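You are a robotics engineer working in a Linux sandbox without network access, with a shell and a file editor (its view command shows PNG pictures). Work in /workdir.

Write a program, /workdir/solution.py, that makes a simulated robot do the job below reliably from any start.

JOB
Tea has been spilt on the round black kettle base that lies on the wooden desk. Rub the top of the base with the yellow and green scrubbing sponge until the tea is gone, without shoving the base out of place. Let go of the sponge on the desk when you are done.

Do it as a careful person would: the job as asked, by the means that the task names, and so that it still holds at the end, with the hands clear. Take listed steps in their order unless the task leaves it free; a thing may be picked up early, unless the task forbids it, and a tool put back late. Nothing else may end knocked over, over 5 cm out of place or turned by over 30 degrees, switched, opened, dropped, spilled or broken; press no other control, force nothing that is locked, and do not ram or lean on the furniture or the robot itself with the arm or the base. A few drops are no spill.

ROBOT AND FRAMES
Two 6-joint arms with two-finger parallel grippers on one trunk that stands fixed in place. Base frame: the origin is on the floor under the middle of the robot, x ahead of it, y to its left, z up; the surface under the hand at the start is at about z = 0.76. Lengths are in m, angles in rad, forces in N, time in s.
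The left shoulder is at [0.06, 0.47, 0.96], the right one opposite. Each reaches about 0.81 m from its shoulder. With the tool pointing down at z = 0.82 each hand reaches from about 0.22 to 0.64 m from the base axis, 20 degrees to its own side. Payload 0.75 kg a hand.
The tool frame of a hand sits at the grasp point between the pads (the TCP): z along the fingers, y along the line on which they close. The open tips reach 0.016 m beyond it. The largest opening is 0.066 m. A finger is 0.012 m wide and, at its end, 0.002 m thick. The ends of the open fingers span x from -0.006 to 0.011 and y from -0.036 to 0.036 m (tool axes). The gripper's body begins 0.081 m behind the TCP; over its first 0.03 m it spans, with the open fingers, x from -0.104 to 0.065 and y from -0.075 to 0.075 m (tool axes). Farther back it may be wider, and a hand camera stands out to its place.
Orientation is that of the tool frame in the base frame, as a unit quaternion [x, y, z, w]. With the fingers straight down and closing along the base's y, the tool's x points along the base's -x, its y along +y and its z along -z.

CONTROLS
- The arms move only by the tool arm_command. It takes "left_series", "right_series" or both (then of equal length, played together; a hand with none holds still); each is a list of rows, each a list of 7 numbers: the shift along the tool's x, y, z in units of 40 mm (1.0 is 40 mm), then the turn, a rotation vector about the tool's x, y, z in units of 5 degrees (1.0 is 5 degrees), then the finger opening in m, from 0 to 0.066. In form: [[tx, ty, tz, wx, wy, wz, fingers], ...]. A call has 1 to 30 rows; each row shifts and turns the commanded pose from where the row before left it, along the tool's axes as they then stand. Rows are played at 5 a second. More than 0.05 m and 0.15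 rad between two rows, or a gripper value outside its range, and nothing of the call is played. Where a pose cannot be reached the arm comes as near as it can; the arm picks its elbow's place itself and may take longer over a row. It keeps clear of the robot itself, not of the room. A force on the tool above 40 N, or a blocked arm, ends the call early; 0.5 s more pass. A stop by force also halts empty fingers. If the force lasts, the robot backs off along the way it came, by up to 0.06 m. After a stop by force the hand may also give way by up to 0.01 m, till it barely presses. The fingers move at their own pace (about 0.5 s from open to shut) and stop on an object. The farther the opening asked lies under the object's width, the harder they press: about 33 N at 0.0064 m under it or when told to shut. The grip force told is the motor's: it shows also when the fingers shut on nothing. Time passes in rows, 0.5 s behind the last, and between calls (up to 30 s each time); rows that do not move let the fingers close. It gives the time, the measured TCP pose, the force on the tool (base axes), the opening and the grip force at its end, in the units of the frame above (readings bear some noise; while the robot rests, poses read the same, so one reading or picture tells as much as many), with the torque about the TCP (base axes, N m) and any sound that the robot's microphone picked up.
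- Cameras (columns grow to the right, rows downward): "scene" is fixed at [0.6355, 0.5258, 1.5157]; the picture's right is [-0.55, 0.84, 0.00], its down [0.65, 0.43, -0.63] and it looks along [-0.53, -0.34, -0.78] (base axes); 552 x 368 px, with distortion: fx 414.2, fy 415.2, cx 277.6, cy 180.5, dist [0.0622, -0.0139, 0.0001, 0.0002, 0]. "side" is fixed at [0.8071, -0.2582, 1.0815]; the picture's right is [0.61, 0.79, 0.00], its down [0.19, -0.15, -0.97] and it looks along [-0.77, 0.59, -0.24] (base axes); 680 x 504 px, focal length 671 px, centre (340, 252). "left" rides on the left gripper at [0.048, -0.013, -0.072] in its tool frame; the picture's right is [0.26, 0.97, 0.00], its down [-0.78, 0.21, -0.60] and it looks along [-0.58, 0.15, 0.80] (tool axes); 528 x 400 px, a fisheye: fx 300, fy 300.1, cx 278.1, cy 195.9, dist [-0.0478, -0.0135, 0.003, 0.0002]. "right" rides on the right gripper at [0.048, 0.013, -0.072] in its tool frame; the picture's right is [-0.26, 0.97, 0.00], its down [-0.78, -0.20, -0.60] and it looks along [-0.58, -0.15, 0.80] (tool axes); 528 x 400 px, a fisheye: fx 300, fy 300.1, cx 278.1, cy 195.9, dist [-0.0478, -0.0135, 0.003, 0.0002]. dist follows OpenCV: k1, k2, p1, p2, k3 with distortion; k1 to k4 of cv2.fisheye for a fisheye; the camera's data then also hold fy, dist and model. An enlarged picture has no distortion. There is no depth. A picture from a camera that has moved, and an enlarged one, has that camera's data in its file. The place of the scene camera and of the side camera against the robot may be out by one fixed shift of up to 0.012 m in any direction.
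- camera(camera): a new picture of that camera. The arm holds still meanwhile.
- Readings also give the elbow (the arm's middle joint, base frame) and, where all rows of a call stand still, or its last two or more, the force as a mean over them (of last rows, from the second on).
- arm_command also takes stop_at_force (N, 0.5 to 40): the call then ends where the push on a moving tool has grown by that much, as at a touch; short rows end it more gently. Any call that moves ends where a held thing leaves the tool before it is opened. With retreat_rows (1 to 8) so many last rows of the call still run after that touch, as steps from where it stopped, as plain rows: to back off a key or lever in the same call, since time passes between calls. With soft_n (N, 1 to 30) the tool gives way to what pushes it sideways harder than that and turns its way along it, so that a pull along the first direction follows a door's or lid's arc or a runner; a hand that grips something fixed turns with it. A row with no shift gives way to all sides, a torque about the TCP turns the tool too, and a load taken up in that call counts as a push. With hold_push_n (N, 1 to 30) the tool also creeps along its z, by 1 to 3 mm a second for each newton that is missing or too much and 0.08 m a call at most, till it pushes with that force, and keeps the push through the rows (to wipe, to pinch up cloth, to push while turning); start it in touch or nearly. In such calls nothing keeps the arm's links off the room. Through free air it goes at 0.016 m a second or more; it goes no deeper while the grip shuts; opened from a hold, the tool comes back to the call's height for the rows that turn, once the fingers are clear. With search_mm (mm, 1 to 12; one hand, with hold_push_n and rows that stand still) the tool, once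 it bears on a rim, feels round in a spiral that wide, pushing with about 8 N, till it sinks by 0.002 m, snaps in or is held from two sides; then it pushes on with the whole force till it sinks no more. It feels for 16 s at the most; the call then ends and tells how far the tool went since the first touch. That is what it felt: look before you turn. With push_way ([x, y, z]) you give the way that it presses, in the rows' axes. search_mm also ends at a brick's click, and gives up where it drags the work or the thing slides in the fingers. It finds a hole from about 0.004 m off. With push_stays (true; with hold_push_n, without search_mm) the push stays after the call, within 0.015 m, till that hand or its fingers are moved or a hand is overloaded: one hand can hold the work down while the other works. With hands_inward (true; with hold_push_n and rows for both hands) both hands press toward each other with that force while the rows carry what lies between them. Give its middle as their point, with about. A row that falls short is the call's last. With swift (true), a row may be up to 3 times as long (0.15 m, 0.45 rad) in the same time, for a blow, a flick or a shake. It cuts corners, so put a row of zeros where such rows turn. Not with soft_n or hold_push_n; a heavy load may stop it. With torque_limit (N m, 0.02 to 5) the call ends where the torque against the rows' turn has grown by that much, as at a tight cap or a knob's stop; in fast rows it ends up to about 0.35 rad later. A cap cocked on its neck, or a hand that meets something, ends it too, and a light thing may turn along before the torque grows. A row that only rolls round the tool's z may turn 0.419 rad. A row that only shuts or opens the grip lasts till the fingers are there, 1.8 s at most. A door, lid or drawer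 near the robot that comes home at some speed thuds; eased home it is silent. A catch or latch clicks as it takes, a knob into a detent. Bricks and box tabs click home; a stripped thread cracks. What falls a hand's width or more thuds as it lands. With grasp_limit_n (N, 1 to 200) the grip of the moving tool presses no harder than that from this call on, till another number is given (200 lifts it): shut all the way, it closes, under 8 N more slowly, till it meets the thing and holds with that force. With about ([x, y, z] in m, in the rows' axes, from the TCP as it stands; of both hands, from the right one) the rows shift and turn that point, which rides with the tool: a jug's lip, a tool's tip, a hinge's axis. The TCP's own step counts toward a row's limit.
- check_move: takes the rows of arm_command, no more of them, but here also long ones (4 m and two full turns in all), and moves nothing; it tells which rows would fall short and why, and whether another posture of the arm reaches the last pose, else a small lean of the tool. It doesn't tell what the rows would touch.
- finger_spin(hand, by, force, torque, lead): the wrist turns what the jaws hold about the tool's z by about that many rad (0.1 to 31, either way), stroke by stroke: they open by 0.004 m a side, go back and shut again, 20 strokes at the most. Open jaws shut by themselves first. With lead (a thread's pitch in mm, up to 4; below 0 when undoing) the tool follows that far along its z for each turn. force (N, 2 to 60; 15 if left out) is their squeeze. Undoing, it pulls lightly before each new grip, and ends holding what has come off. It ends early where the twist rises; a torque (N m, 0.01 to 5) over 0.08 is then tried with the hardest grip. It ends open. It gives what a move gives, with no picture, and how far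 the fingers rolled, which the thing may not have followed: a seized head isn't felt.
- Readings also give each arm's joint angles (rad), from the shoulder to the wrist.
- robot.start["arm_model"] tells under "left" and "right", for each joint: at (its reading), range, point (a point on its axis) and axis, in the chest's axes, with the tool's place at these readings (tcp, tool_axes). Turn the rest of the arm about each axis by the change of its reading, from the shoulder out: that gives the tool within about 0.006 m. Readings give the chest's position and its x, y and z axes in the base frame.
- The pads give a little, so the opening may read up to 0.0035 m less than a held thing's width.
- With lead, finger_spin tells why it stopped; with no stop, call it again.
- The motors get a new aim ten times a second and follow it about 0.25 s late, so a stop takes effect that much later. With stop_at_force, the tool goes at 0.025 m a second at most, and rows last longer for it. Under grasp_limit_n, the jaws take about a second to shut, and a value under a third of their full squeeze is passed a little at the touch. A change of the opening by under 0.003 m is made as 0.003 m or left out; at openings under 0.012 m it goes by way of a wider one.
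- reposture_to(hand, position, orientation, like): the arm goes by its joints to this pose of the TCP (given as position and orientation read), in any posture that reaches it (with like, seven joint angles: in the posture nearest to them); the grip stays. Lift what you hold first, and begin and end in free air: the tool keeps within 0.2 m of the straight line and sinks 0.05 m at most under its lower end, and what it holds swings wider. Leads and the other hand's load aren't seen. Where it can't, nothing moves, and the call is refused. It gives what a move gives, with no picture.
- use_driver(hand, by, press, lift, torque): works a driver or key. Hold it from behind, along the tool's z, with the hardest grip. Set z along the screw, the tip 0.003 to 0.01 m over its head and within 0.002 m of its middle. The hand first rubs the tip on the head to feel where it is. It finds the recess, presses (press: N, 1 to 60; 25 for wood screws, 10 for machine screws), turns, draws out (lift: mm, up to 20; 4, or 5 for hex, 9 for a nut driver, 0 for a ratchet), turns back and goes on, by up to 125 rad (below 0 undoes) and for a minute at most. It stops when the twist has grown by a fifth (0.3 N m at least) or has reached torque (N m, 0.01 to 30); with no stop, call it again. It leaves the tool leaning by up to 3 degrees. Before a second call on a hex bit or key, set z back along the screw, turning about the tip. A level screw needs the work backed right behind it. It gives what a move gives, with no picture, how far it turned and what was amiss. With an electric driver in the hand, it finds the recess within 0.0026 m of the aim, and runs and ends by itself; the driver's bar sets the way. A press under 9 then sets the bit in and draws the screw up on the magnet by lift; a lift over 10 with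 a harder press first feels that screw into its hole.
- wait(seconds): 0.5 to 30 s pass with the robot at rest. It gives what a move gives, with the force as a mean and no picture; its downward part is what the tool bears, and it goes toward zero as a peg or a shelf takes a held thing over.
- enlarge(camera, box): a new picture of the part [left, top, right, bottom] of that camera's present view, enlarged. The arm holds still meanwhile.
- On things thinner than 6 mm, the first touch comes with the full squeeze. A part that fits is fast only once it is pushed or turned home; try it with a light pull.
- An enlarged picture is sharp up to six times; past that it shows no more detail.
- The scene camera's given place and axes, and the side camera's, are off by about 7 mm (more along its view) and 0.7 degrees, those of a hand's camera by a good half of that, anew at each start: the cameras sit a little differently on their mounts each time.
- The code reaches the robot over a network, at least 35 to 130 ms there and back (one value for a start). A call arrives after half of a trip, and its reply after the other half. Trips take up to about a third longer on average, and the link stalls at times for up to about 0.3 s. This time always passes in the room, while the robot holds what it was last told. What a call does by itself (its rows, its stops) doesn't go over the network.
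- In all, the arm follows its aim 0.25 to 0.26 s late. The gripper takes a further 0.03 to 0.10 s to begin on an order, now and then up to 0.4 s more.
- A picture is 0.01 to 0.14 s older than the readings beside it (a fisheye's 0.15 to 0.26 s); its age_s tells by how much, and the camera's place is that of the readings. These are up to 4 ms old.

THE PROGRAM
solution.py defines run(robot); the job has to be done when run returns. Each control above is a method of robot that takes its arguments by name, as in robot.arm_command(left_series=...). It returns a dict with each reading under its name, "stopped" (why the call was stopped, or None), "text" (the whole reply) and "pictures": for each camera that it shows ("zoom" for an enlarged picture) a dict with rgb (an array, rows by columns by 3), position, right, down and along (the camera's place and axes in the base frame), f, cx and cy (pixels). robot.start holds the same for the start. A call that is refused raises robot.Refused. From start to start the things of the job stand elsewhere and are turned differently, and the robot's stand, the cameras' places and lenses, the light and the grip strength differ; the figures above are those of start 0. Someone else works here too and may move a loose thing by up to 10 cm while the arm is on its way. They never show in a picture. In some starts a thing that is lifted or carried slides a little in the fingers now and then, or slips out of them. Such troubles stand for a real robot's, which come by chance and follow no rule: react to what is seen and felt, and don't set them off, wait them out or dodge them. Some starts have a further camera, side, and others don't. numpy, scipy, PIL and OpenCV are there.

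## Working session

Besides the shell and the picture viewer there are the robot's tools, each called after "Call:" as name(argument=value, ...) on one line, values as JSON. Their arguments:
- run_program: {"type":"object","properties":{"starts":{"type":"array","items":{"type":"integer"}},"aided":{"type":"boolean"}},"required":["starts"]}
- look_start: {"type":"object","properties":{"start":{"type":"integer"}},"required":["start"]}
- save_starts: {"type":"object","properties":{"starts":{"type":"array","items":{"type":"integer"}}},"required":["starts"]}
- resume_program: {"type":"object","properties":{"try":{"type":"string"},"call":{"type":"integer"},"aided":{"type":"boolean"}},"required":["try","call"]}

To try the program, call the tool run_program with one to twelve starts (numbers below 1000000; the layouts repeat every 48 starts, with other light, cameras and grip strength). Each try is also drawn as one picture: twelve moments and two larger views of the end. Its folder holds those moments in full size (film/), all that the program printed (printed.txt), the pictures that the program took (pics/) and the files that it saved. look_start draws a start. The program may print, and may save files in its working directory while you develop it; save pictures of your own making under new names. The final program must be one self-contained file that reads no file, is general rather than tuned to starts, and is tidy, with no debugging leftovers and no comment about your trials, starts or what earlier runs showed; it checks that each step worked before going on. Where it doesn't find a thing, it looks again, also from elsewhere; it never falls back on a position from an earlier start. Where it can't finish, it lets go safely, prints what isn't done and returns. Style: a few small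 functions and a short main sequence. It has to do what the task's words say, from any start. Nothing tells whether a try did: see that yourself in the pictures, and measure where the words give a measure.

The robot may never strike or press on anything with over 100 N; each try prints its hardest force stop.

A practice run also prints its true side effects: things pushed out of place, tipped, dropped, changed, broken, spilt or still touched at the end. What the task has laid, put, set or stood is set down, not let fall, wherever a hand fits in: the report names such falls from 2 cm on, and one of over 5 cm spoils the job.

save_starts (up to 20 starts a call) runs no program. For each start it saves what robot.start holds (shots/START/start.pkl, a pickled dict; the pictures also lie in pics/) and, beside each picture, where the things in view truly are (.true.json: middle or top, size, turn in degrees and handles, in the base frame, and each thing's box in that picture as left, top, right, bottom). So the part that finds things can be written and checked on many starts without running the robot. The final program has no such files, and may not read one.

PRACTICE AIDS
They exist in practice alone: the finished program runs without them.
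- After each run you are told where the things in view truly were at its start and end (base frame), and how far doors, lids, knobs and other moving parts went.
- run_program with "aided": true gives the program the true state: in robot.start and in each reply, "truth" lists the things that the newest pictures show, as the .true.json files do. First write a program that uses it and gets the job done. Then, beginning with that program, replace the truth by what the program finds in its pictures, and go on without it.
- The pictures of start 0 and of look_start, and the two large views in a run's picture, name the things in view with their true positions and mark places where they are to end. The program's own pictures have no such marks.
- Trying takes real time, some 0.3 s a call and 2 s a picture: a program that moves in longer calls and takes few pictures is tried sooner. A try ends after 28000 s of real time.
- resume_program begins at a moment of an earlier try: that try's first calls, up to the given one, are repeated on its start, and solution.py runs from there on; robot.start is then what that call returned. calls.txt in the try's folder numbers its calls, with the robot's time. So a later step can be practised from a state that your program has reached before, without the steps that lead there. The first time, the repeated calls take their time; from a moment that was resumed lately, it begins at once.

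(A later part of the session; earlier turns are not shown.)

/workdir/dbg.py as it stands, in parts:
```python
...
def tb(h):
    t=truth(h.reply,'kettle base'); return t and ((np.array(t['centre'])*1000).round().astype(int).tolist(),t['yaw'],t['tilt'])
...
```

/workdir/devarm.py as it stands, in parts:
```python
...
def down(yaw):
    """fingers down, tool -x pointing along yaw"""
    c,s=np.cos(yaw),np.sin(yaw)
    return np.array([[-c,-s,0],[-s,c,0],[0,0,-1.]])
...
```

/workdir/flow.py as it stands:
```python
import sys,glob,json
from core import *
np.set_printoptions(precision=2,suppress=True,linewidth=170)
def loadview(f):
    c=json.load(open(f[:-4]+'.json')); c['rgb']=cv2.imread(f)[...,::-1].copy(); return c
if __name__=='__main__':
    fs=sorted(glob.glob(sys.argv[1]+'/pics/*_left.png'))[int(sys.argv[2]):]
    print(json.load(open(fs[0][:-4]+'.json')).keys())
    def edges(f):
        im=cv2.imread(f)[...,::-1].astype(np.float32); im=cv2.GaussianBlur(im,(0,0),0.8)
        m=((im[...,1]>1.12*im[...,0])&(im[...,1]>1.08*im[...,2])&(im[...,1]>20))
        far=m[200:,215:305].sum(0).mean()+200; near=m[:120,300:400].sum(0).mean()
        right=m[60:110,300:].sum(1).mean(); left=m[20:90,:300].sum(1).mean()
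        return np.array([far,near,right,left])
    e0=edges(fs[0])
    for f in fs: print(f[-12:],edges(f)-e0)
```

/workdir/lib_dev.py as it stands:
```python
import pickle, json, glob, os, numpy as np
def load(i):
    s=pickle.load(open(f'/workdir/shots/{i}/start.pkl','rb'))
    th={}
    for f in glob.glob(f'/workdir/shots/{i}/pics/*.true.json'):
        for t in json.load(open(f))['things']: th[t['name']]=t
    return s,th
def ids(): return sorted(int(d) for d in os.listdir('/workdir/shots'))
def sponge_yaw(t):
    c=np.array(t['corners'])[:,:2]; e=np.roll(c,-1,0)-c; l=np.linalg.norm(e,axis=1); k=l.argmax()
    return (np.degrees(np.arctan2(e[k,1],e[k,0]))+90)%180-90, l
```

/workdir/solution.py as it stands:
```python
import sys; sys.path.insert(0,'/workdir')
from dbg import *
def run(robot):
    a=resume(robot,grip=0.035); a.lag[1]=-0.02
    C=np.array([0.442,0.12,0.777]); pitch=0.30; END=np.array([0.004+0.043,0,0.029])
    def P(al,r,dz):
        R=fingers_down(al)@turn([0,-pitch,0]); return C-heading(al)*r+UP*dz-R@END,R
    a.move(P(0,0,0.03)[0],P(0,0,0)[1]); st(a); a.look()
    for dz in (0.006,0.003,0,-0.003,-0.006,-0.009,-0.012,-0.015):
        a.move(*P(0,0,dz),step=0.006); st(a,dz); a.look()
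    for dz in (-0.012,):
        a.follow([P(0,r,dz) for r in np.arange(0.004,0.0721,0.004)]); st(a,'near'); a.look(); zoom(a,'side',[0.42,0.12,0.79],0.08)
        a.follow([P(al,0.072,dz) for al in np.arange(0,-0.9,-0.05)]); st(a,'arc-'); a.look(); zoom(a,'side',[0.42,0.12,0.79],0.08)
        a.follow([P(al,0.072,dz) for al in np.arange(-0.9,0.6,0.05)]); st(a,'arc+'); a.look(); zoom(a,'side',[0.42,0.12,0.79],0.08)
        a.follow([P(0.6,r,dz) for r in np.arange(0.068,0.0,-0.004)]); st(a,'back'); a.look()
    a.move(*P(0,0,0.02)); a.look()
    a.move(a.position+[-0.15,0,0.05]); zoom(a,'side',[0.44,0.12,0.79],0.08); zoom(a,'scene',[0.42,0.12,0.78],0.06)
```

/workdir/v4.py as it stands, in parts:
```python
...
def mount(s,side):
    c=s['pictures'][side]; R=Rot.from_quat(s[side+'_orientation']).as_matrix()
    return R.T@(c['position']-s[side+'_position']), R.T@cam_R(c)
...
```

View /workdir/my/a.png

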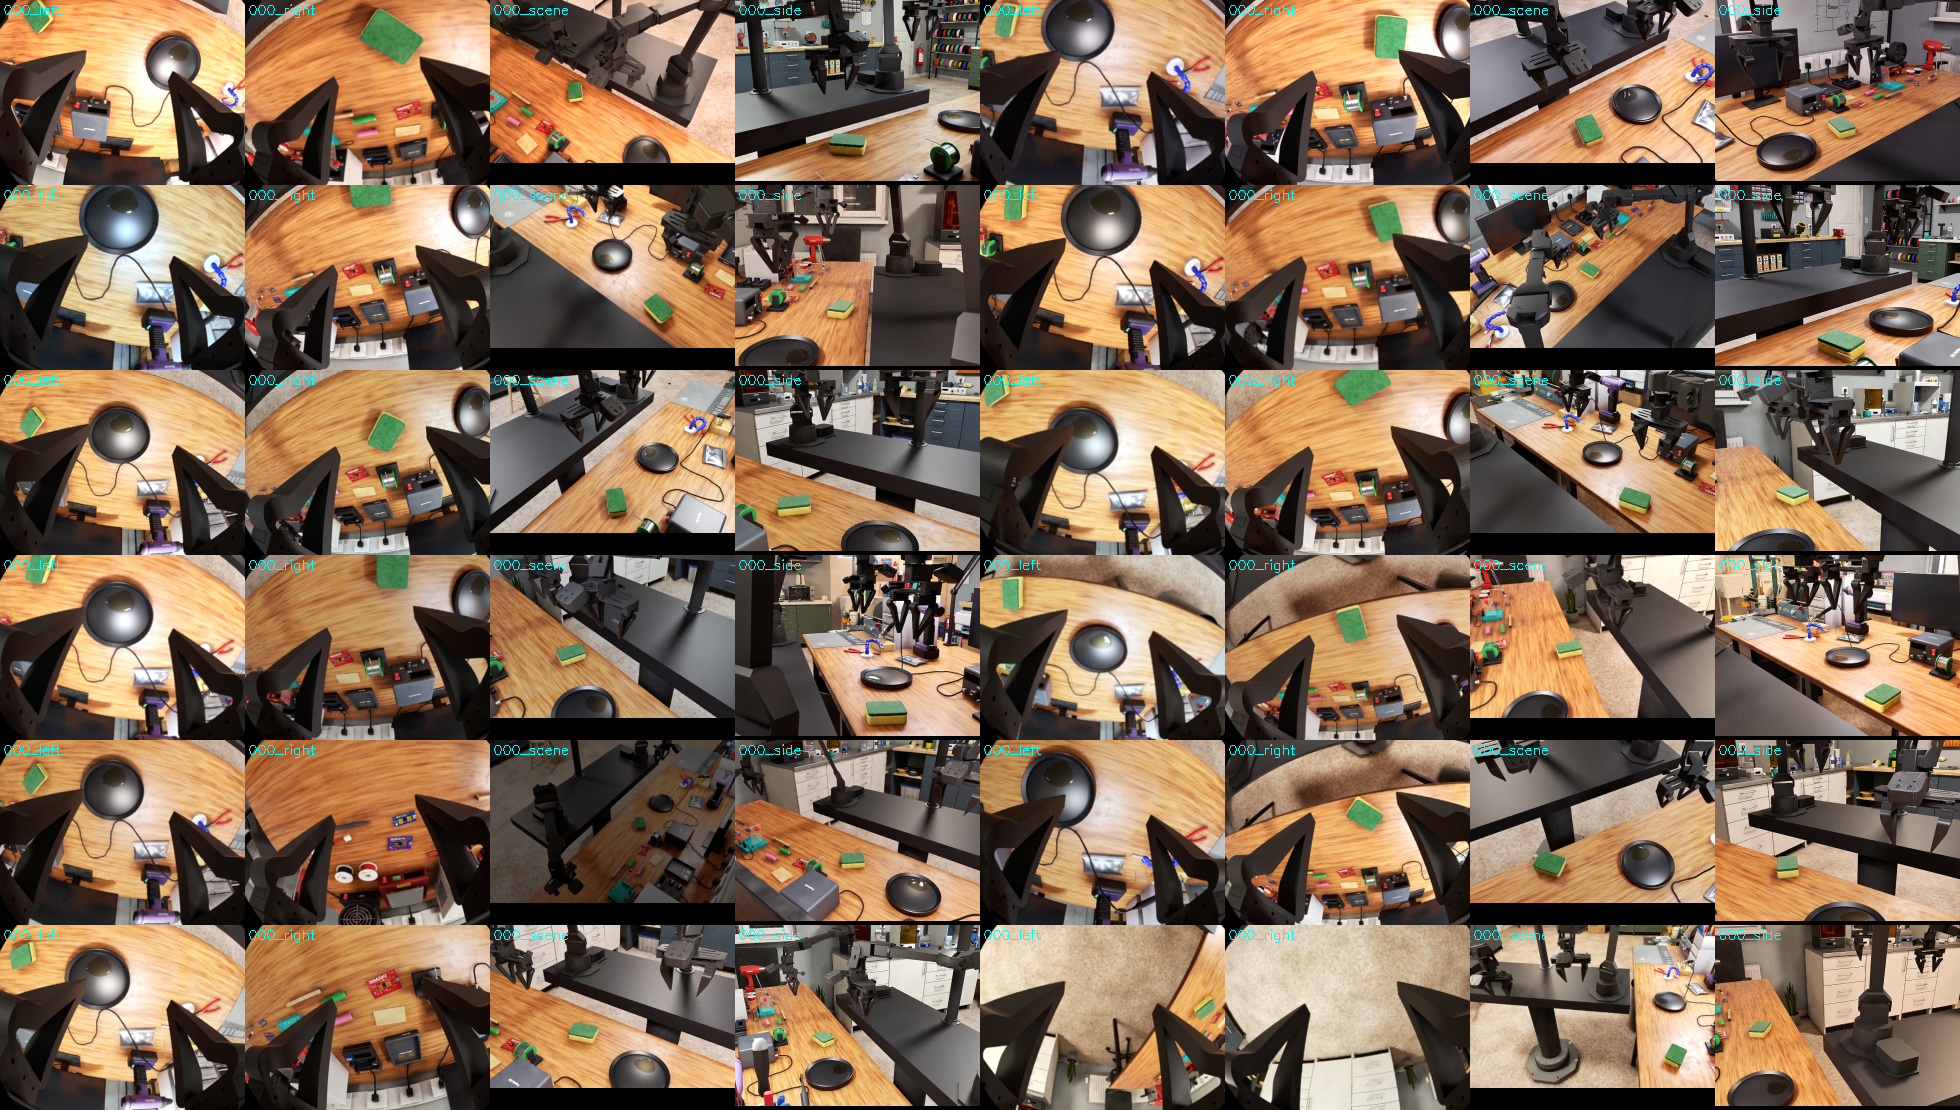

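```bash
mkdir -p /workdir/src && cd /workdir/src && cat > a_head.py <<'E'
"""Rub the spilt tea off the kettle base with the sponge, then leave the sponge on the desk."""
import cv2
import numpy as np
from scipy.ndimage import map_coordinates
from scipy.optimize import least_squares
from scipy.spatial.transform import Rotation

UP = np.array([0.0, 0.0, 1.0])
DESK_Z = 0.76
SPONGE = np.array([0.093, 0.063, 0.030])     # length and width of the green face, and its height
SPONGE_CORNER = 0.007
BASE_RADIUS, BASE_HEIGHT = 0.0895, 0.023
DISH_RADIUS, RIM_HEIGHT = 0.0755, 0.006      # the flat top of the base lies inside a low rim

OPEN = 0.066
TIP = np.array([0.004, 0.0, 0.016])          # midway between the fingertips, tool axes
# Outlines of the two open fingertips as the left hand's camera sees them, in the plane of the tips.
TIP_OUTLINES = np.array([[[0.0049, -0.0449], [0.009, -0.0325], [-0.0003, -0.032], [-0.0092, -0.0351]],
                         [[0.0052, 0.0504], [0.009, 0.0339], [-0.0008, 0.0338], [-0.0112, 0.0396]]])
JOINTS = [0, 1, 3, 4, 5, 6]                  # the six readings that belong to moving joints
PLAY = np.array([0.003, 0.020, 0.010, 0.004, 0.005, 0.003])   # how far each joint trails its command

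CELL = 0.005                                 # maps of the desk are drawn on this grid
GRID = np.stack(np.meshgrid(np.arange(-0.5, 0.9, CELL), np.arange(-1.1, 1.1, CELL), indexing="ij"), -1)


class Trouble(Exception):
    """A step did not work and cannot be put right."""


# ---------------------------------------------------------------- geometry

def turn(vector):
    return Rotation.from_rotvec(vector).as_matrix()


def turn_vector(matrix):
    return Rotation.from_matrix(matrix).as_rotvec()


def heading(angle):
    return np.array([np.cos(angle), np.sin(angle), 0.0])


def bearing(vector):
    return np.arctan2(vector[..., 1], vector[..., 0])


def nearest(angle, to, period=2 * np.pi):
    return to + (angle - to + period / 2) % period - period / 2


def apart(first, second):
    return np.linalg.norm(first[..., :2] - second[..., :2], axis=-1)


def at_height(points, z):
    return np.concatenate([points[..., :2], np.full(points.shape[:-1] + (1,), z)], -1)


def fingers_down(yaw, pitch=0.0):
    """Tool axes with the hand camera looking towards yaw and the fingers pitched that way from straight down."""
    return np.column_stack([-heading(yaw), heading(yaw + np.pi / 2), -UP]) @ turn([0, -pitch, 0])


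def line(start, end, step, angle=0.09):
    """Evenly spaced poses from start (left out) to end."""
    shift, twist = end[0] - start[0], turn_vector(start[1].T @ end[1])
    count = int(np.ceil(max(np.linalg.norm(shift) / step, np.linalg.norm(twist) / angle, 1)))
    return [(start[0] + shift * k / count, start[1] @ turn(twist * k / count)) for k in range(1, count + 1)]


E
cat > b_vision.py <<'E'
# ---------------------------------------------------------------- pictures

class View:
    """A picture with its camera. A hand's camera also knows the point that the hand's lean turns about."""

    def __init__(self, picture):
        image = cv2.GaussianBlur(picture["rgb"].astype(np.float32), (0, 0), 0.7)
        self.image = image * np.clip(225 / (np.percentile(image[..., 0], 97) + 1), 1, 4).astype(np.float32)
        self.position = self.pivot = np.array(picture["position"], float)
        axes = np.array([picture["right"], picture["down"], picture["along"]], float).T
        self.axes = Rotation.from_matrix(axes).as_matrix()
        self.focal = np.array([picture["f"], picture.get("fy", picture["f"])])
        self.centre = np.array([picture["cx"], picture["cy"]])
        fisheye, dist = picture.get("model") == "fisheye", np.array(picture.get("dist", np.zeros(5)), float)
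        self.angles = np.linspace(0, 1.35 if fisheye else 0.9, 400)
        plain = self.angles if fisheye else np.tan(self.angles)
        terms = dist[:4] if fisheye else dist[[0, 1, 4]]
        self.radii = plain * (1 + sum(k * plain ** (2 * i + 2) for i, k in enumerate(terms)))
        red, green, blue = self.image.transpose(2, 0, 1)
        self.greenness = np.log((green + 10) / (np.maximum(red, blue) + 10))
        self.warmth = np.minimum(red - blue, 8 * (red - green))
        self.brightness = self.image.max(2)

    def pixels(self, points):
        local = (points - self.position) @ self.axes
        off_axis = np.linalg.norm(local[..., :2], axis=-1) + 1e-12
        radius = np.interp(np.arctan2(off_axis, local[..., 2]), self.angles, self.radii, right=9.0)
        return local[..., :2] * (radius / off_axis)[..., None] * self.focal + self.centre

    def rays(self, pixels):
        flat = (pixels - self.centre) / self.focal
        radius = np.linalg.norm(flat, axis=-1) + 1e-12
        angle = np.interp(radius, self.radii, self.angles)
        local = np.concatenate([flat * (np.sin(angle) / radius)[..., None], np.cos(angle)[..., None]], -1)
        return local @ self.axes.T

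    def on_plane(self, rays, z, lean=(0.0, 0.0)):
        """Where rays meet a level plane, given the hand's true lean."""
        level = turn([*lean, 0.0])
        origin, rays = self.pivot + level @ (self.position - self.pivot), rays @ level.T
        return origin + rays * ((z - origin[2]) / np.minimum(rays[..., 2], -0.02))[..., None]

    def inside(self, pixels, margin=2):
        return np.all((pixels >= margin) & (pixels < np.array(self.image.shape[1::-1]) - margin - 1), axis=-1)

    def read(self, channel, points):
        """A channel's values at points of the room; NaN where the picture does not show them."""
        pixels = self.pixels(points)
        return np.where(self.inside(pixels), sample(channel, pixels), np.nan)


def sample(image, pixels):
    return map_coordinates(image, [pixels[..., 1], pixels[..., 0]], order=1, mode="nearest")


def green_outlines(view):
    contours, _ = cv2.findContours((view.greenness > 0.09).astype(np.uint8), cv2.RETR_EXTERNAL, cv2.CHAIN_APPROX_NONE)
    return [contour[:, 0] for contour in contours if cv2.contourArea(contour) > 80]


def sponge_sightings(view):
    """Green patches that could be the sponge's top: (likeness, middle, yaw, outline), the likeliest first."""
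    found = []
    for outline in green_outlines(view):
        points = view.on_plane(view.rays(outline.astype(float)), DESK_Z + SPONGE[2])
        flat = (points[:, :2] * 1000).astype(np.float32)
        middle, size, angle = cv2.minAreaRect(flat)
        scale = np.sort(size)[::-1] / 1000 / SPONGE[:2]
        fill = cv2.contourArea(flat) / (np.prod(size) + 1e-9)
        likeness = np.exp(-np.sum(np.log(scale + 1e-9) ** 2) / 0.2 - max(0.88 - fill, 0) ** 2 / 0.03)
        yaw = np.radians(angle + (90 if size[1] > size[0] else 0))
        found.append((likeness, at_height(np.array(middle) / 1000, DESK_Z + SPONGE[2]), yaw, outline))
    return sorted((one for one in found if one[0] > 0.1), key=lambda one: -one[0])


def spot_sponge(views):
    """The sponge's rough middle and yaw, from the sighting that the views agree on best; None if there is none."""
    seen = [one for view in views for one in sponge_sightings(view)]
    support = [one[0] + sum(other[0] for other in seen if apart(one[1], other[1]) < 0.06) for one in seen]
    return seen[np.argmax(support)][1:3] if max(support, default=0) > 0.7 else None


def base_likeness(view):
    """For each cell of the grid, the share of a base's outline that shows round it as grey against wood."""
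    warmth = np.stack([view.read(view.warmth, at_height(GRID, z)) for z in (DESK_Z, DESK_Z + BASE_HEIGHT)])
    grey, wood = np.all(warmth < 45, axis=0), np.any(warmth > 50, axis=0)

    def shifted(mask, radius, angle):
        return np.roll(mask, -np.round(heading(angle)[:2] * radius / CELL).astype(int), (0, 1))

    angles = np.linspace(0, 2 * np.pi, 40, endpoint=False)
    edge = np.mean([shifted(grey, 0.85 * BASE_RADIUS, a) & shifted(wood, 1.15 * BASE_RADIUS, a) for a in angles], 0)
    holes = np.mean([shifted(wood, 0.55 * BASE_RADIUS, a) for a in angles], 0)
    return np.maximum(edge - 2 * holes - 0.3, 0).astype(np.float32) / 0.7


def spot_base(views):
    """The rough middle of the base's top; None if no view shows it."""
    votes = sum(cv2.GaussianBlur(cv2.dilate(base_likeness(view) ** 2, np.ones((7, 7))), (0, 0), 2) for view in views)
    best = np.unravel_index(votes.argmax(), votes.shape)
    return at_height(GRID[best], DESK_Z + BASE_HEIGHT) if votes[best] > 0.1 else None


E
cd .. && cat > build.sh <<'E'
#!/bin/bash
# build.sh [extra files appended to solution.py]
cd /workdir; cat src/[a-e]_*.py > main.py; cat main.py "$@" > solution.py
E
chmod +x build.sh; ./build.sh; cat > t_glob.py <<'E'
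from main import *
from lib_dev import *
import time
np.set_printoptions(precision=2,suppress=True,linewidth=170)
for i in ids():
    s,t=load(i); b=t.get('kettle base'); sp=t['sponge']; bc=np.array(b['centre'] if b else [0,0.8,0]); sc=np.array(sp['centre'])
    V={k:View(p) for k,p in s['pictures'].items()}
    out=f'{i:4d}'
    for keys in (V.keys(),[k for k in V if k!='side']):
        vs=[V[k] for k in keys]; q=spot_sponge(vs); w=spot_base(vs)
        out+=' | s %s b %s'%('%3.0f %4.0f'%(apart(q[0],sc)*1000,np.degrees(nearest(q[1]-np.radians(sponge_yaw(sp)[0]),0,np.pi))) if q else 'None','%3.0f'%(apart(w,bc)*1000) if w is not None else None)
    fs=fb=0; ts=[]; tb=[]
    for k,v in V.items():
        L=base_likeness(v); near=apart(GRID,bc)<0.07; tb.append(L[near].max()); fb=max(fb,L[~near].max())
        S=sponge_sightings(v); ts.append(max([o[0] for o in S if apart(o[1],sc)<0.07],default=0)); fs=max([fs]+[o[0] for o in S if apart(o[1],sc)>=0.07])
    print(out,'| s',np.array(ts),'%.2f'%fs,'b',np.array(tb),'%.2f'%fb)
print(list(V))
E
time python3 t_glob.py
```

```text
   0 | s   4   -0 b  11 | s   4   -0 b  11 | s [0.99 1.   0.97 0.86] 0.00 b [0.25 0.   0.46 0.04] 0.50
   1 | s   8   -1 b   5 | s   8   -1 b   0 | s [1.   1.   0.94 0.96] 0.00 b [1.   0.07 0.29 1.  ] 0.46
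   2 | s  26   -1 b   7 | s   6   -1 b   7 | s [1.   0.97 0.   1.  ] 0.00 b [0.86 0.11 0.18 0.39] 0.21
   3 | s  20    1 b  21 | s  20    1 b  18 | s [0.92 0.   0.   0.89] 0.00 b [0.32 0.61 0.36 0.96] 0.36
   4 | s  12    0 b   0 | s  12    0 b   7 | s [0.99 0.98 0.71 0.93] 0.00 b [0.86 0.46 0.43 1.  ] 0.46
   5 | s  13    0 b  11 | s  13    0 b  10 | s [0.99 0.38 0.   0.89] 0.00 b [0.82 0.5  0.57 0.93] 0.43
   6 | s  19   -4 b   7 | s  19   -4 b  14 | s [0.98 0.99 1.   0.95] 0.00 b [0.57 0.25 0.61 0.93] 0.25
   7 | s  22   -2 b  15 | s  22   -2 b  25 | s [0.96 0.   0.   0.9 ] 0.00 b [1.   0.07 0.32 0.96] 0.50
   8 | s   9   -0 b  11 | s   9   -0 b  11 | s [1.   0.   0.   0.89] 0.00 b [0.93 0.   0.89 0.  ] 0.43
   9 | s  16   -0 b  10 | s  16   -0 b  10 | s [1.   0.99 0.98 0.87] 0.00 b [1.   0.14 0.71 0.25] 0.43
  10 | s   7   -0 b  11 | s  14   -1 b  11 | s [0.97 0.   0.87 0.99] 0.00 b [1.   0.   0.61 0.75] 0.32
  11 | s  16   -1 b   5 | s  16   -1 b   5 | s [0.98 1.   0.33 0.96] 0.00 b [1.   0.29 0.29 1.  ] 0.50
  12 | s  45    3 b  11 | s  45    3 b  11 | s [0.96 0.92 0.99 0.87] 0.00 b [1.   0.   0.32 0.14] 0.36
  13 | s  15   -1 b  10 | s  15   -1 b  10 | s [0.99 0.97 0.99 0.89] 0.00 b [1.   0.46 0.29 0.  ] 0.43
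  14 | s  10    1 b  16 | s  10    1 b  16 | s [0.99 0.3  0.   0.94] 0.00 b [0.96 0.   0.07 0.93] 0.43
  15 | s  23    1 b  16 | s  23    1 b  22 | s [0.98 0.7  0.89 0.87] 0.00 b [1.   0.04 0.39 0.96] 0.43
  16 | s  28   -1 b  25 | s  12    0 b   7 | s [0.93 0.78 0.91 0.95] 0.00 b [0.36 0.04 0.5  1.  ] 0.43
  17 | s   9   -0 b  10 | s   9   -0 b  10 | s [1.   0.   0.99 0.95] 0.00 b [0.89 0.   0.57 0.21] 0.32
  18 | s   7   -0 b   5 | s   7   -0 b   0 | s [1.   1.   0.35 0.95] 0.00 b [0.82 0.5  0.32 1.  ] 0.46
  19 | s  29   -3 b   5 | s  29   -3 b   5 | s [0.99 1.   1.   0.92] 0.00 b [0.32 0.   0.68 0.75] 0.25
  20 | s   9   -1 b   7 | s   9   -1 b  11 | s [0.99 1.   0.   0.91] 0.00 b [1.   0.   0.54 0.36] 0.54
  21 | s  15    1 b  10 | s  15    1 b  15 | s [0.99 1.   0.26 0.87] 0.00 b [1.   0.36 0.25 0.82] 0.39
  22 | s   9    1 b   7 | s   9    1 b   7 | s [0.98 0.98 0.98 0.95] 0.13 b [0.25 0.07 0.43 0.04] 0.21
  23 | s  16    0 b   5 | s  16    0 b  14 | s [0.99 0.   0.   0.93] 0.00 b [0.68 0.07 0.71 1.  ] 0.32
  24 | s  28    0 b  18 | s  28    0 b  28 | s [1.   0.   0.99 0.97] 0.00 b [1.   0.   0.64 1.  ] 0.39
  25 | s  16    3 b   0 | s  16    3 b   0 | s [0.99 1.   1.   0.96] 0.00 b [1.  0.  0.5 1. ] 0.29
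  26 | s  27    1 b  16 | s  27    1 b  27 | s [1.   0.   0.96 0.8 ] 0.00 b [0.96 0.   0.54 0.68] 0.54
  27 | s   7    1 b   7 | s   7    1 b  11 | s [1.   0.98 0.48 0.85] 0.00 b [1.   0.25 0.68 0.82] 0.39
  28 | s   4    1 b   5 | s   6   -0 b  22 | s [0.93 0.   0.   0.99] 0.00 b [0.68 0.61 0.21 1.  ] 0.39
  29 | s  21   -3 b  25 | s  21   -3 b  18 | s [0.98 0.99 0.   0.92] 0.00 b [0.82 0.29 0.29 1.  ] 0.32
  30 | s   5   -0 b   0 | s   5   -0 b   0 | s [0.98 0.95 0.   0.88] 0.00 b [1.   0.   0.5  0.04] 0.29
  31 | s  10    0 b   7 | s  10    0 b   7 | s [0.98 0.15 0.   0.9 ] 0.20 b [1.   0.   0.64 0.04] 0.46
  32 | s  17   -1 b   5 | s  17   -1 b   5 | s [0.98 0.31 0.99 0.96] 0.00 b [0.54 0.25 0.61 1.  ] 0.43
  33 | s   6    0 b  11 | s   6    0 b  11 | s [1.   1.   0.88 0.97] 0.00 b [0.71 0.   0.93 0.29] 0.29
  34 | s  11   -1 b   7 | s  11   -1 b   7 | s [0.98 0.99 0.98 0.91] 0.00 b [0.46 0.39 0.29 0.5 ] 0.43
  35 | s   3   -0 b   7 | s   3   -0 b   7 | s [0.98 0.17 0.15 0.93] 0.00 b [1.   0.18 0.43 0.89] 0.46
  36 | s   7   -3 b  14 | s   7   -3 b  11 | s [0.97 0.99 0.92 0.95] 0.00 b [0.29 0.36 0.68 0.79] 0.43
  37 | s  16   -0 b   5 | s   9    0 b  11 | s [0.95 0.   0.97 0.98] 0.00 b [0.11 0.   0.5  0.96] 0.21
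  38 | s  10    3 b  11 | s  10    3 b   7 | s [0.98 1.   0.98 0.97] 0.00 b [0.32 0.14 0.57 1.  ] 0.21
  39 | s   2   -0 b   5 | s   2   -0 b   5 | s [0.99 1.   0.   0.93] 0.00 b [1.   0.11 0.46 0.93] 0.29
  40 | s   7   -0 b   5 | s   7   -0 b   7 | s [0.99 0.34 0.98 0.9 ] 0.00 b [0.82 0.   0.61 0.36] 0.25
  41 | s   9    0 b   5 | s   9    0 b   5 | s [1.   0.95 0.99 0.96] 0.00 b [1.   0.25 0.71 1.  ] 0.25
  42 | s  15    0 b  11 | s  15    0 b  11 | s [1.   0.99 1.   0.95] 0.00 b [1.   0.46 0.32 0.82] 0.43
  43 | s  23   -3 b   5 | s  23   -3 b   5 | s [0.98 0.99 0.74 0.88] 0.00 b [1.   0.07 0.61 0.39] 0.21
  44 | s   4   -1 b  11 | s   4   -1 b  11 | s [0.97 1.   0.37 0.93] 0.00 b [0.86 0.36 0.32 0.82] 0.43
  45 | s  12   -0 b  10 | s  12   -0 b  10 | s [0.97 1.   0.99 0.87] 0.00 b [1.   0.07 0.57 0.11] 0.50
  46 | s   6   -0 b  81 | s  34    1 b  88 | s [0.99 0.   0.92 0.98] 0.00 b [0.18 0.   0.   0.54] 1.00
  47 | s   5   -0 b  15 | s   5   -0 b   5 | s [1.   0.99 0.99 0.93] 0.00 b [0.46 0.   0.54 0.75] 0.25
  48 | s   8    1 b  11 | s   8    1 b  14 | s [1.   1.   0.92 0.91] 0.00 b [0.36 0.   0.54 0.43] 0.29
  49 | s  13   -0 b   5 | s  13   -0 b   7 | s [0.99 1.   0.64 0.99] 0.00 b [1.   0.43 0.36 0.54] 0.43
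  96 | s   6    0 b  11 | s   6    0 b  11 | s [0.99 1.   0.55 0.82] 0.00 b [0.64 0.   0.75 0.43] 0.29
  97 | s   4   -2 b  11 | s   4   -2 b  11 | s [1.   1.   0.9  0.89] 0.00 b [1.   0.18 0.32 0.  ] 0.46
 144 | s   5    0 b  16 | s   5    0 b  16 | s [0.99 1.   0.54 0.95] 0.00 b [0.71 0.   0.79 0.25] 0.32
1000 | s   3   -0 b  10 | s   3   -0 b  10 | s [0.99 0.24 0.73 0.96] 0.00 b [0.54 0.   0.21 0.25] 0.46
1001 | s  13    1 b   5 | s  13    1 b   5 | s [0.99 0.96 0.98 0.95] 0.00 b [0.21 0.   0.86 0.96] 0.21
5002 | s   8    0 b   5 | s   8    0 b   7 | s [1.   0.66 0.94 0.76] 0.00 b [0.14 0.07 1.   1.  ] 0.36
5003 | s   7   -1 b  11 | s   7   -1 b  11 | s [0.99 1.   1.   0.96] 0.00 b [1.   0.54 0.71 0.39] 0.46
5004 | s  36    6 b  16 | s  36    6 b  18 | s [0.98 0.99 0.99 0.9 ] 0.00 b [1.   0.29 0.75 0.93] 0.29
['scene', 'right', 'left', 'side']
real	0m24.720s
user	0m24.587s
sys	0m0.332s
```

```bash
cd /workdir/src && python3 - <<'E'
s=open('a_head.py').read()
s=s.replace('''import cv2
''','''from collections import namedtuple

import cv2
''',1)
s=s.replace('''class Trouble(Exception):
    """A step did not work and cannot be put right."""
''','''# What a near picture tells: the middle of a thing's top, and how the hand truly leans from its reading.
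Sponge = namedtuple("Sponge", "middle yaw lean")
Base = namedtuple("Base", "middle lean")


class Trouble(Exception):
    """A step did not work."""
''')
open('a_head.py','w').write(s)
E
cat > c_fit.py <<'E'
def camera_shift(side, view, axes, brightest):
    """How far a hand's camera sits from its given place (tool axes), from where it sees the open fingertips."""
    image = np.log(brightest + 10.0)
    steps = np.arange(-32.0, 33.0)
    shifts = np.stack(np.meshgrid(steps, steps), -1).reshape(-1, 1, 2)
    tips, seen = [], []
    for outline in TIP_OUTLINES * [1, 1 if side == "left" else -1]:
        points = view.pivot + at_height(outline, TIP[2]) @ axes.T
        corners = view.pixels(points)
        along = np.repeat(np.diff(corners, axis=0), 10, axis=0)
        edge = np.repeat(corners[:-1], 10, axis=0) + along * np.tile(np.linspace(0.08, 0.92, 10), 3)[:, None]
        outward = along[:, ::-1] * [1, -1] / np.linalg.norm(along, axis=1)[:, None]
        outward *= 1.5 * np.sign(np.sum((edge - corners.mean(0)) * outward))
        contrast = sample(image, edge + shifts + outward) - sample(image, edge + shifts - outward)
        score = (np.clip(contrast, -0.3, 0.7) + 0.1 * contrast).mean(1)
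        tips.append(points[1:3].mean(0))
        seen.append(view.pixels(tips[-1]) + shifts[score.argmax(), 0])
    return least_squares(lambda shift: (view.pixels(np.array(tips) - axes @ shift) - seen).ravel(),
                         np.zeros(3), x_scale=0.001).x


def fit_sponge(view, outline):
    """Fit the sponge's top face to an outline in a near view: (sponge, mean misfit in pixels)."""
    rays, top = view.rays(outline.astype(float)), DESK_Z + SPONGE[2]

    def misfit(x):
        points = (view.on_plane(rays, x[2], x[4:]) - x[:3]) @ turn(UP * x[3])
        beyond = np.abs(points[:, :2]) - SPONGE[:2] / 2 + SPONGE_CORNER
        distance = np.linalg.norm(np.maximum(beyond, 0), axis=1) + np.minimum(beyond.max(1), 0) - SPONGE_CORNER
        return np.r_[distance * 100 / (view.position[2] - x[2]), (x[2] - top) * 60, x[4:] * 15]

    middle, _, angle = cv2.minAreaRect((view.on_plane(rays, top)[:, :2] * 1000).astype(np.float32))
    limits = np.array([[-2, 2], [-2, 2], [top - 0.025, top + 0.04], [-9, 9], [-0.45, 0.45], [-0.45, 0.45]]).T
    fit = min((least_squares(misfit, [*np.array(middle) / 1000, top, np.radians(angle + quarter), 0, 0], bounds=limits,
                             loss="soft_l1", f_scale=0.5, x_scale=[0.001] * 3 + [0.02] * 3) for quarter in (0, 90)),
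              key=lambda one: one.cost)
    return Sponge(fit.x[:3], fit.x[3], fit.x[4:]), 3 * np.mean(np.abs(fit.fun[:-3]))


def wood_edges(view):
    """Rays to where wood borders on something grey, and rays just beside them on the grey side."""
    wood = cv2.GaussianBlur((view.warmth > 50).astype(np.float32), (0, 0), 2)
    rows, columns = np.nonzero(cv2.Canny((wood * 255).astype(np.uint8), 60, 120))
    slope = np.stack(np.gradient(wood)[::-1], -1)[rows, columns]
    pixels, inward = np.stack([columns, rows], -1), -slope / (np.linalg.norm(slope, axis=1)[:, None] + 1e-9)
    keep = view.inside(pixels, 5) & (sample(view.greenness, pixels + 4 * inward) < 0.15)
    along = inward[:, ::-1] * [1, -1]
    return view.rays(pixels[keep]), view.rays((pixels + along)[keep])


def fit_base(view, guess, within):
    """Fit the base's outer edge near a guess; None unless a good part of the circle shows."""
    rays, beside = wood_edges(view)
    points = view.on_plane(rays, guess.middle[2], guess.lean)
    inward = np.cross(UP, view.on_plane(beside, guess.middle[2], guess.lean) - points)
    inward /= np.linalg.norm(inward, axis=1)[:, None]
    votes = points + BASE_RADIUS * inward
    keep = (apart(votes, guess.middle) < within) & (np.sum((view.position - points) * inward, 1) > 0)
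    if keep.sum() < 40:
        return None
    rays, inward, votes = rays[keep], inward[keep], votes[keep]
    sectors = np.eye(36)[np.floor(bearing(inward) * 18 / np.pi).astype(int) % 36]
    coverage = np.minimum((apart(votes[:, None], votes) < 0.015) @ sectors, 5).sum(1)
    x = np.r_[votes[coverage.argmax()], guess.lean]

    def misfit(x, chosen):
        off = apart(view.on_plane(rays[chosen], x[2], x[3:]), x) - BASE_RADIUS
        return np.r_[off * 100 / (view.position[2] - x[2]), (x[2] - guess.middle[2]) * 100, (x[3:] - guess.lean) * 30]

    for slack in (0.015, 0.006, 0.003):
        outward = view.on_plane(rays, x[2], x[3:]) - x[:3]
        radius = np.linalg.norm(outward, axis=1)
        chosen = (np.abs(radius - BASE_RADIUS) < slack) & (np.sum(outward * inward, 1) < -0.95 * radius)
        x = least_squares(misfit, x, args=(chosen,), loss="soft_l1", f_scale=0.3, x_scale=[0.001] * 3 + [0.02] * 2).x
    fit_base.dbg = (np.sum(sectors[chosen].sum(0) >= 3), np.mean(np.abs(misfit(x, chosen)[:-3])) * 3, view.pixels(view.position + rays[chosen]))
    return Base(x[:3], x[3:]) if np.sum(sectors[chosen].sum(0) >= 3) >= 8 else None


E
cat > d_hand.py <<'E'
# ---------------------------------------------------------------- arms

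class Hand:
    """One arm, moved by poses of its TCP in the base frame."""

    def __init__(self, robot, side):
        self.robot, self.side, self.grip = robot, side, OPEN
        start, model = robot.start, robot.start["arm_model"][side]
        chest, chest_axes = np.array(start["chest position"]), np.array(start["chest axes"])
        self.rest, self.limits = np.array(model["at"])[JOINTS], np.array(model["range"])[JOINTS]
        self.pivots = chest + np.array(model["point"])[JOINTS] @ chest_axes
        self.hinges = np.array(model["axis"])[JOINTS] @ chest_axes
        self.hinges /= np.linalg.norm(self.hinges, axis=1)[:, None]
        self.rest_tcp = chest + np.array(model["tcp"]) @ chest_axes
        self.rest_axes = Rotation.from_matrix((np.array(model["tool_axes"]) @ chest_axes).T).as_matrix()
        self.shoulder = self.pivots[1]
        self.lag, self.shift = np.zeros(6), np.zeros(3)
        self.read(start)
        view = View(start["pictures"][side])
        self.mount = (view.position - self.position) @ self.axes, self.axes.T @ view.axes
        self.brightest = view.brightness

    def read(self, reply):
        self.joints = np.array(reply[self.side + "_joint angles"])[JOINTS]
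        self.position = np.array(reply[self.side + "_position"])
        self.axes = Rotation.from_quat(reply[self.side + "_orientation"]).as_matrix()
        self.opening, self.squeeze = reply[self.side + "_opening"], reply[self.side + "_finger_force"]

    def forward(self, joints):
        """The TCP's position and axes at these joint angles, and the Jacobian."""
        axes, origin, hinges, pivots = np.eye(3), np.zeros(3), [], []
        for hinge, pivot, step in zip(self.hinges, self.pivots, turn(self.hinges * (joints - self.rest)[:, None])):
            hinges.append(axes @ hinge)
            pivots.append(axes @ pivot + origin)
            origin, axes = origin + axes @ (pivot - step @ pivot), axes @ step
        tcp = axes @ self.rest_tcp + origin
        return tcp, axes @ self.rest_axes, np.hstack([np.cross(hinges, tcp - pivots), hinges]).T

    def inverse(self, position, axes, joints):
        for _ in range(30):
            tcp, now, jacobian = self.forward(joints)
            error = np.r_[position - tcp, turn_vector(axes @ now.T)]
            if np.abs(error).max() < 2e-5:
                break
            step = np.linalg.solve(jacobian.T @ jacobian + 1e-5 * np.eye(6), jacobian.T @ error)
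            joints = np.clip(joints + step * min(1, 0.3 / np.abs(step).max()), *self.limits.T)
        return joints

    def outward(self, point):
        """The yaw in which the arm points when it reaches for a point."""
        return bearing(point - self.shoulder)

    def holds(self):
        return self.grip < OPEN and self.squeeze > 1.5

    def play(self, rows):
        reply = self.robot.arm_command(**{self.side + "_series": rows})
        self.read(reply)
        if reply["stopped"]:
            self.lag = np.zeros(6)
        return reply["stopped"]

    def follow(self, poses):
        """Go through poses, one a row, leading each joint by its play."""
        poses = list(poses)
        while poses:
            before, joints, lag, rows = self.joints, self.joints, self.lag, []
            aim = self.forward(joints + lag)[:2]
            while poses and len(rows) < 26:
                wanted = self.inverse(*poses.pop(0), joints)
                joints, lag = wanted, np.clip(lag + 8 * (wanted - joints), -PLAY, PLAY)
                for to in line(aim, self.forward(joints + lag)[:2], 0.045, 0.14):
                    shift, twist = (to[0] - aim[0]) @ aim[1], turn_vector(aim[1].T @ to[1])
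                    rows.append([*(shift / 0.04).tolist(), *(np.degrees(twist) / 5).tolist(), self.grip])
                    aim = to
            stopped = self.play(rows)
            if stopped:
                raise Trouble(f"the {self.side} arm stopped: {stopped}")
            dragged = (self.joints - before) * np.sign(lag) > 0.004
            self.lag = np.where(dragged, np.sign(lag) * PLAY, np.clip(joints + lag - self.joints, -PLAY, PLAY))
            if self.grip < OPEN and not self.holds():
                raise Trouble("the sponge slipped out of the fingers")

    def move(self, position, axes=None, step=0.025):
        self.follow(line((self.position, self.axes), (position, self.axes if axes is None else axes), step))

    def set_grip(self, opening):
        self.grip = opening
        for _ in range(3):
            if not self.play([[0] * 6 + [opening]] * 4):
                break

    def look(self):
        view = View(self.robot.camera(camera=self.side)["pictures"][self.side])
        axes = view.axes @ self.mount[1].T
        view.pivot = view.position - axes @ self.mount[0]
        if self.grip == OPEN:
            self.brightest = np.maximum(self.brightest, view.brightness)
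            self.shift = camera_shift(self.side, view, axes, self.brightest)
        view.position = view.position + axes @ self.shift
        return view


E
cd .. && ./build.sh && cat > t_base.py <<'E'
from main import *
from lib_dev import *
from flow import loadview
np.set_printoptions(precision=1,suppress=True,linewidth=170)
ims=[]
def show(v,B):
    im=np.clip(v.image,0,255).astype(np.uint8)[...,::-1].copy()
    if B:
        for u in fit_base.dbg[2]: cv2.circle(im,tuple(u.round().astype(int).tolist()),1,(0,255,0),-1)
    ims.append(cv2.resize(im,(320,242),interpolation=cv2.INTER_AREA))
for i in ids()[:12]:
    s,t=load(i); b=t.get('kettle base'); bc=at_height(np.array(b['centre']),0.783)
    v=View(s['pictures']['left']); v.pivot=np.array(s['left_position'])
    B=fit_base(v,Base(bc,np.zeros(2)),0.13)
    print(i,B and ((B.middle-bc)*1000,np.degrees(B.lean),fit_base.dbg[:2])); show(v,B)
for f in sorted(glob.glob('runs/017_start3/pics/*_left.png'))[:12]:
    v=View(loadview(f)); bc=np.array([0.44,0.12,0.783]); v.pivot=v.position+[0.065,0.013,-0.055]
    B=fit_base(v,Base(bc,np.zeros(2)),0.13)
    print(f[-12:],B and ((B.middle-bc)*1000,np.degrees(B.lean),fit_base.dbg[:2])); show(v,B)
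cv2.imwrite('my/a.png',np.vstack([np.hstack(ims[i:i+6]) for i in range(0,24,6)]))
E
python3 t_base.py
```

```text
0 None
1 None
2 None
3 None
4 None
5 None
6 None
7 None
8 None
9 None
10 None
11 None
028_left.png None
030_left.png None
032_left.png None
035_left.png None
037_left.png None
039_left.png None
041_left.png None
043_left.png None
045_left.png None
048_left.png None
050_left.png None
055_left.png None
numpy/_core/fromnumeric.py:3860: RuntimeWarning: Mean of empty slice.
  return _methods._mean(a, axis=axis, dtype=dtype,
numpy/_core/_methods.py:144: RuntimeWarning: invalid value encountered in scalar divide
  ret = ret.dtype.type(ret / rcount)
```

```bash
cd /workdir && sed -i 's/inward = np.cross(UP, view.on_plane(beside, guess.middle\[2\], guess.lean) - points)/inward = np.cross(view.on_plane(beside, guess.middle[2], guess.lean) - points, UP)/' src/c_fit.py && ./build.sh && python3 t_base.py 2>&1 | sed 's/np.int64//;s/np.float64//;s/array//g'
```

```text
0 (([ -4. , -28.3,   3.1]), ([-0.9,  1.7]), ((9), (0.45487714848624644)))
1 (([-13.2,  -5.3,   2.7]), ([ 0.9, -1.3]), ((18), (0.4634375596584326)))
2 (([ 1.6, -6.7,  3.7]), ([-4.3, -0. ]), ((13), (0.39161361454020954)))
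3 (([-8.3,  2.1, -2.2]), ([1.6, 0.1]), ((12), (0.4879957088442787)))
4 (([-12.6,  -4.1,  19.3]), ([0.7, 0. ]), ((12), (0.4395755484227313)))
5 (([ 4.9, -0.4, -3.2]), ([0.8, 0.3]), ((17), (0.3971386078285776)))
6 (([ 1.5, -8.8,  2.6]), ([-4.2,  0.8]), ((24), (0.414859575994849)))
7 (([-11.3,  43.4,   6.1]), ([11.8, -0.4]), ((12), (0.4020655645627155)))
8 (([ 2.4, -8.4, -3.9]), ([-1.1,  1.2]), ((21), (0.4738133155146029)))
9 (([0.1, 1.9, 4.5]), ([-0.8,  0.5]), ((10), (0.4966337188839145)))
10 (([ 27.1, -10.7,  47.8]), ([-2.6, -7.9]), ((14), (0.6873466716910644)))
11 (([3.9, 5.3, 0.2]), ([-0.1, -1. ]), ((15), (0.4984720880768791)))
028_left.png (([-1.6, -4.4, -1.8]), ([0.2, 0. ]), ((14), (1.5624704308942765)))
030_left.png (([ 0.6, -0.5, -1.1]), ([-0.6,  0.3]), ((16), (0.5608905692649279)))
032_left.png (([-3.4,  2.7, -1.1]), ([1. , 0.2]), ((14), (0.8524619311823818)))
035_left.png (([-3.2,  1. , -0.4]), ([0.6, 0.3]), ((13), (0.7406174095868767)))
037_left.png (([-3.8,  1.8, -1.2]), ([0.6, 0.2]), ((14), (0.7348593567631452)))
039_left.png (([-2.8,  1.8, -0.5]), ([0.6, 0.1]), ((13), (0.7566894811922654)))
041_left.png (([-2.2,  1.5, -0.6]), ([ 0.6, -0.1]), ((13), (0.7562039857680558)))
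043_left.png (([-2.7,  2.2, -0.4]), ([ 0.9, -0.1]), ((12), (0.8343299846660958)))
045_left.png (([-3.7,  3.3, -0.1]), ([1.3, 0.2]), ((12), (0.8464555827103414)))
048_left.png (([-3.1,  2. , -0.6]), ([0.8, 0. ]), ((10), (0.8475925748248496)))
050_left.png (([-61. ,   0.8,  -1.2]), ([ 0.2, -1.2]), ((11), (0.8601094632256858)))
055_left.png (([-48.7,  35.7,  -0.4]), ([ 0.4, -0.8]), ((12), (0.8502421870986143)))
```

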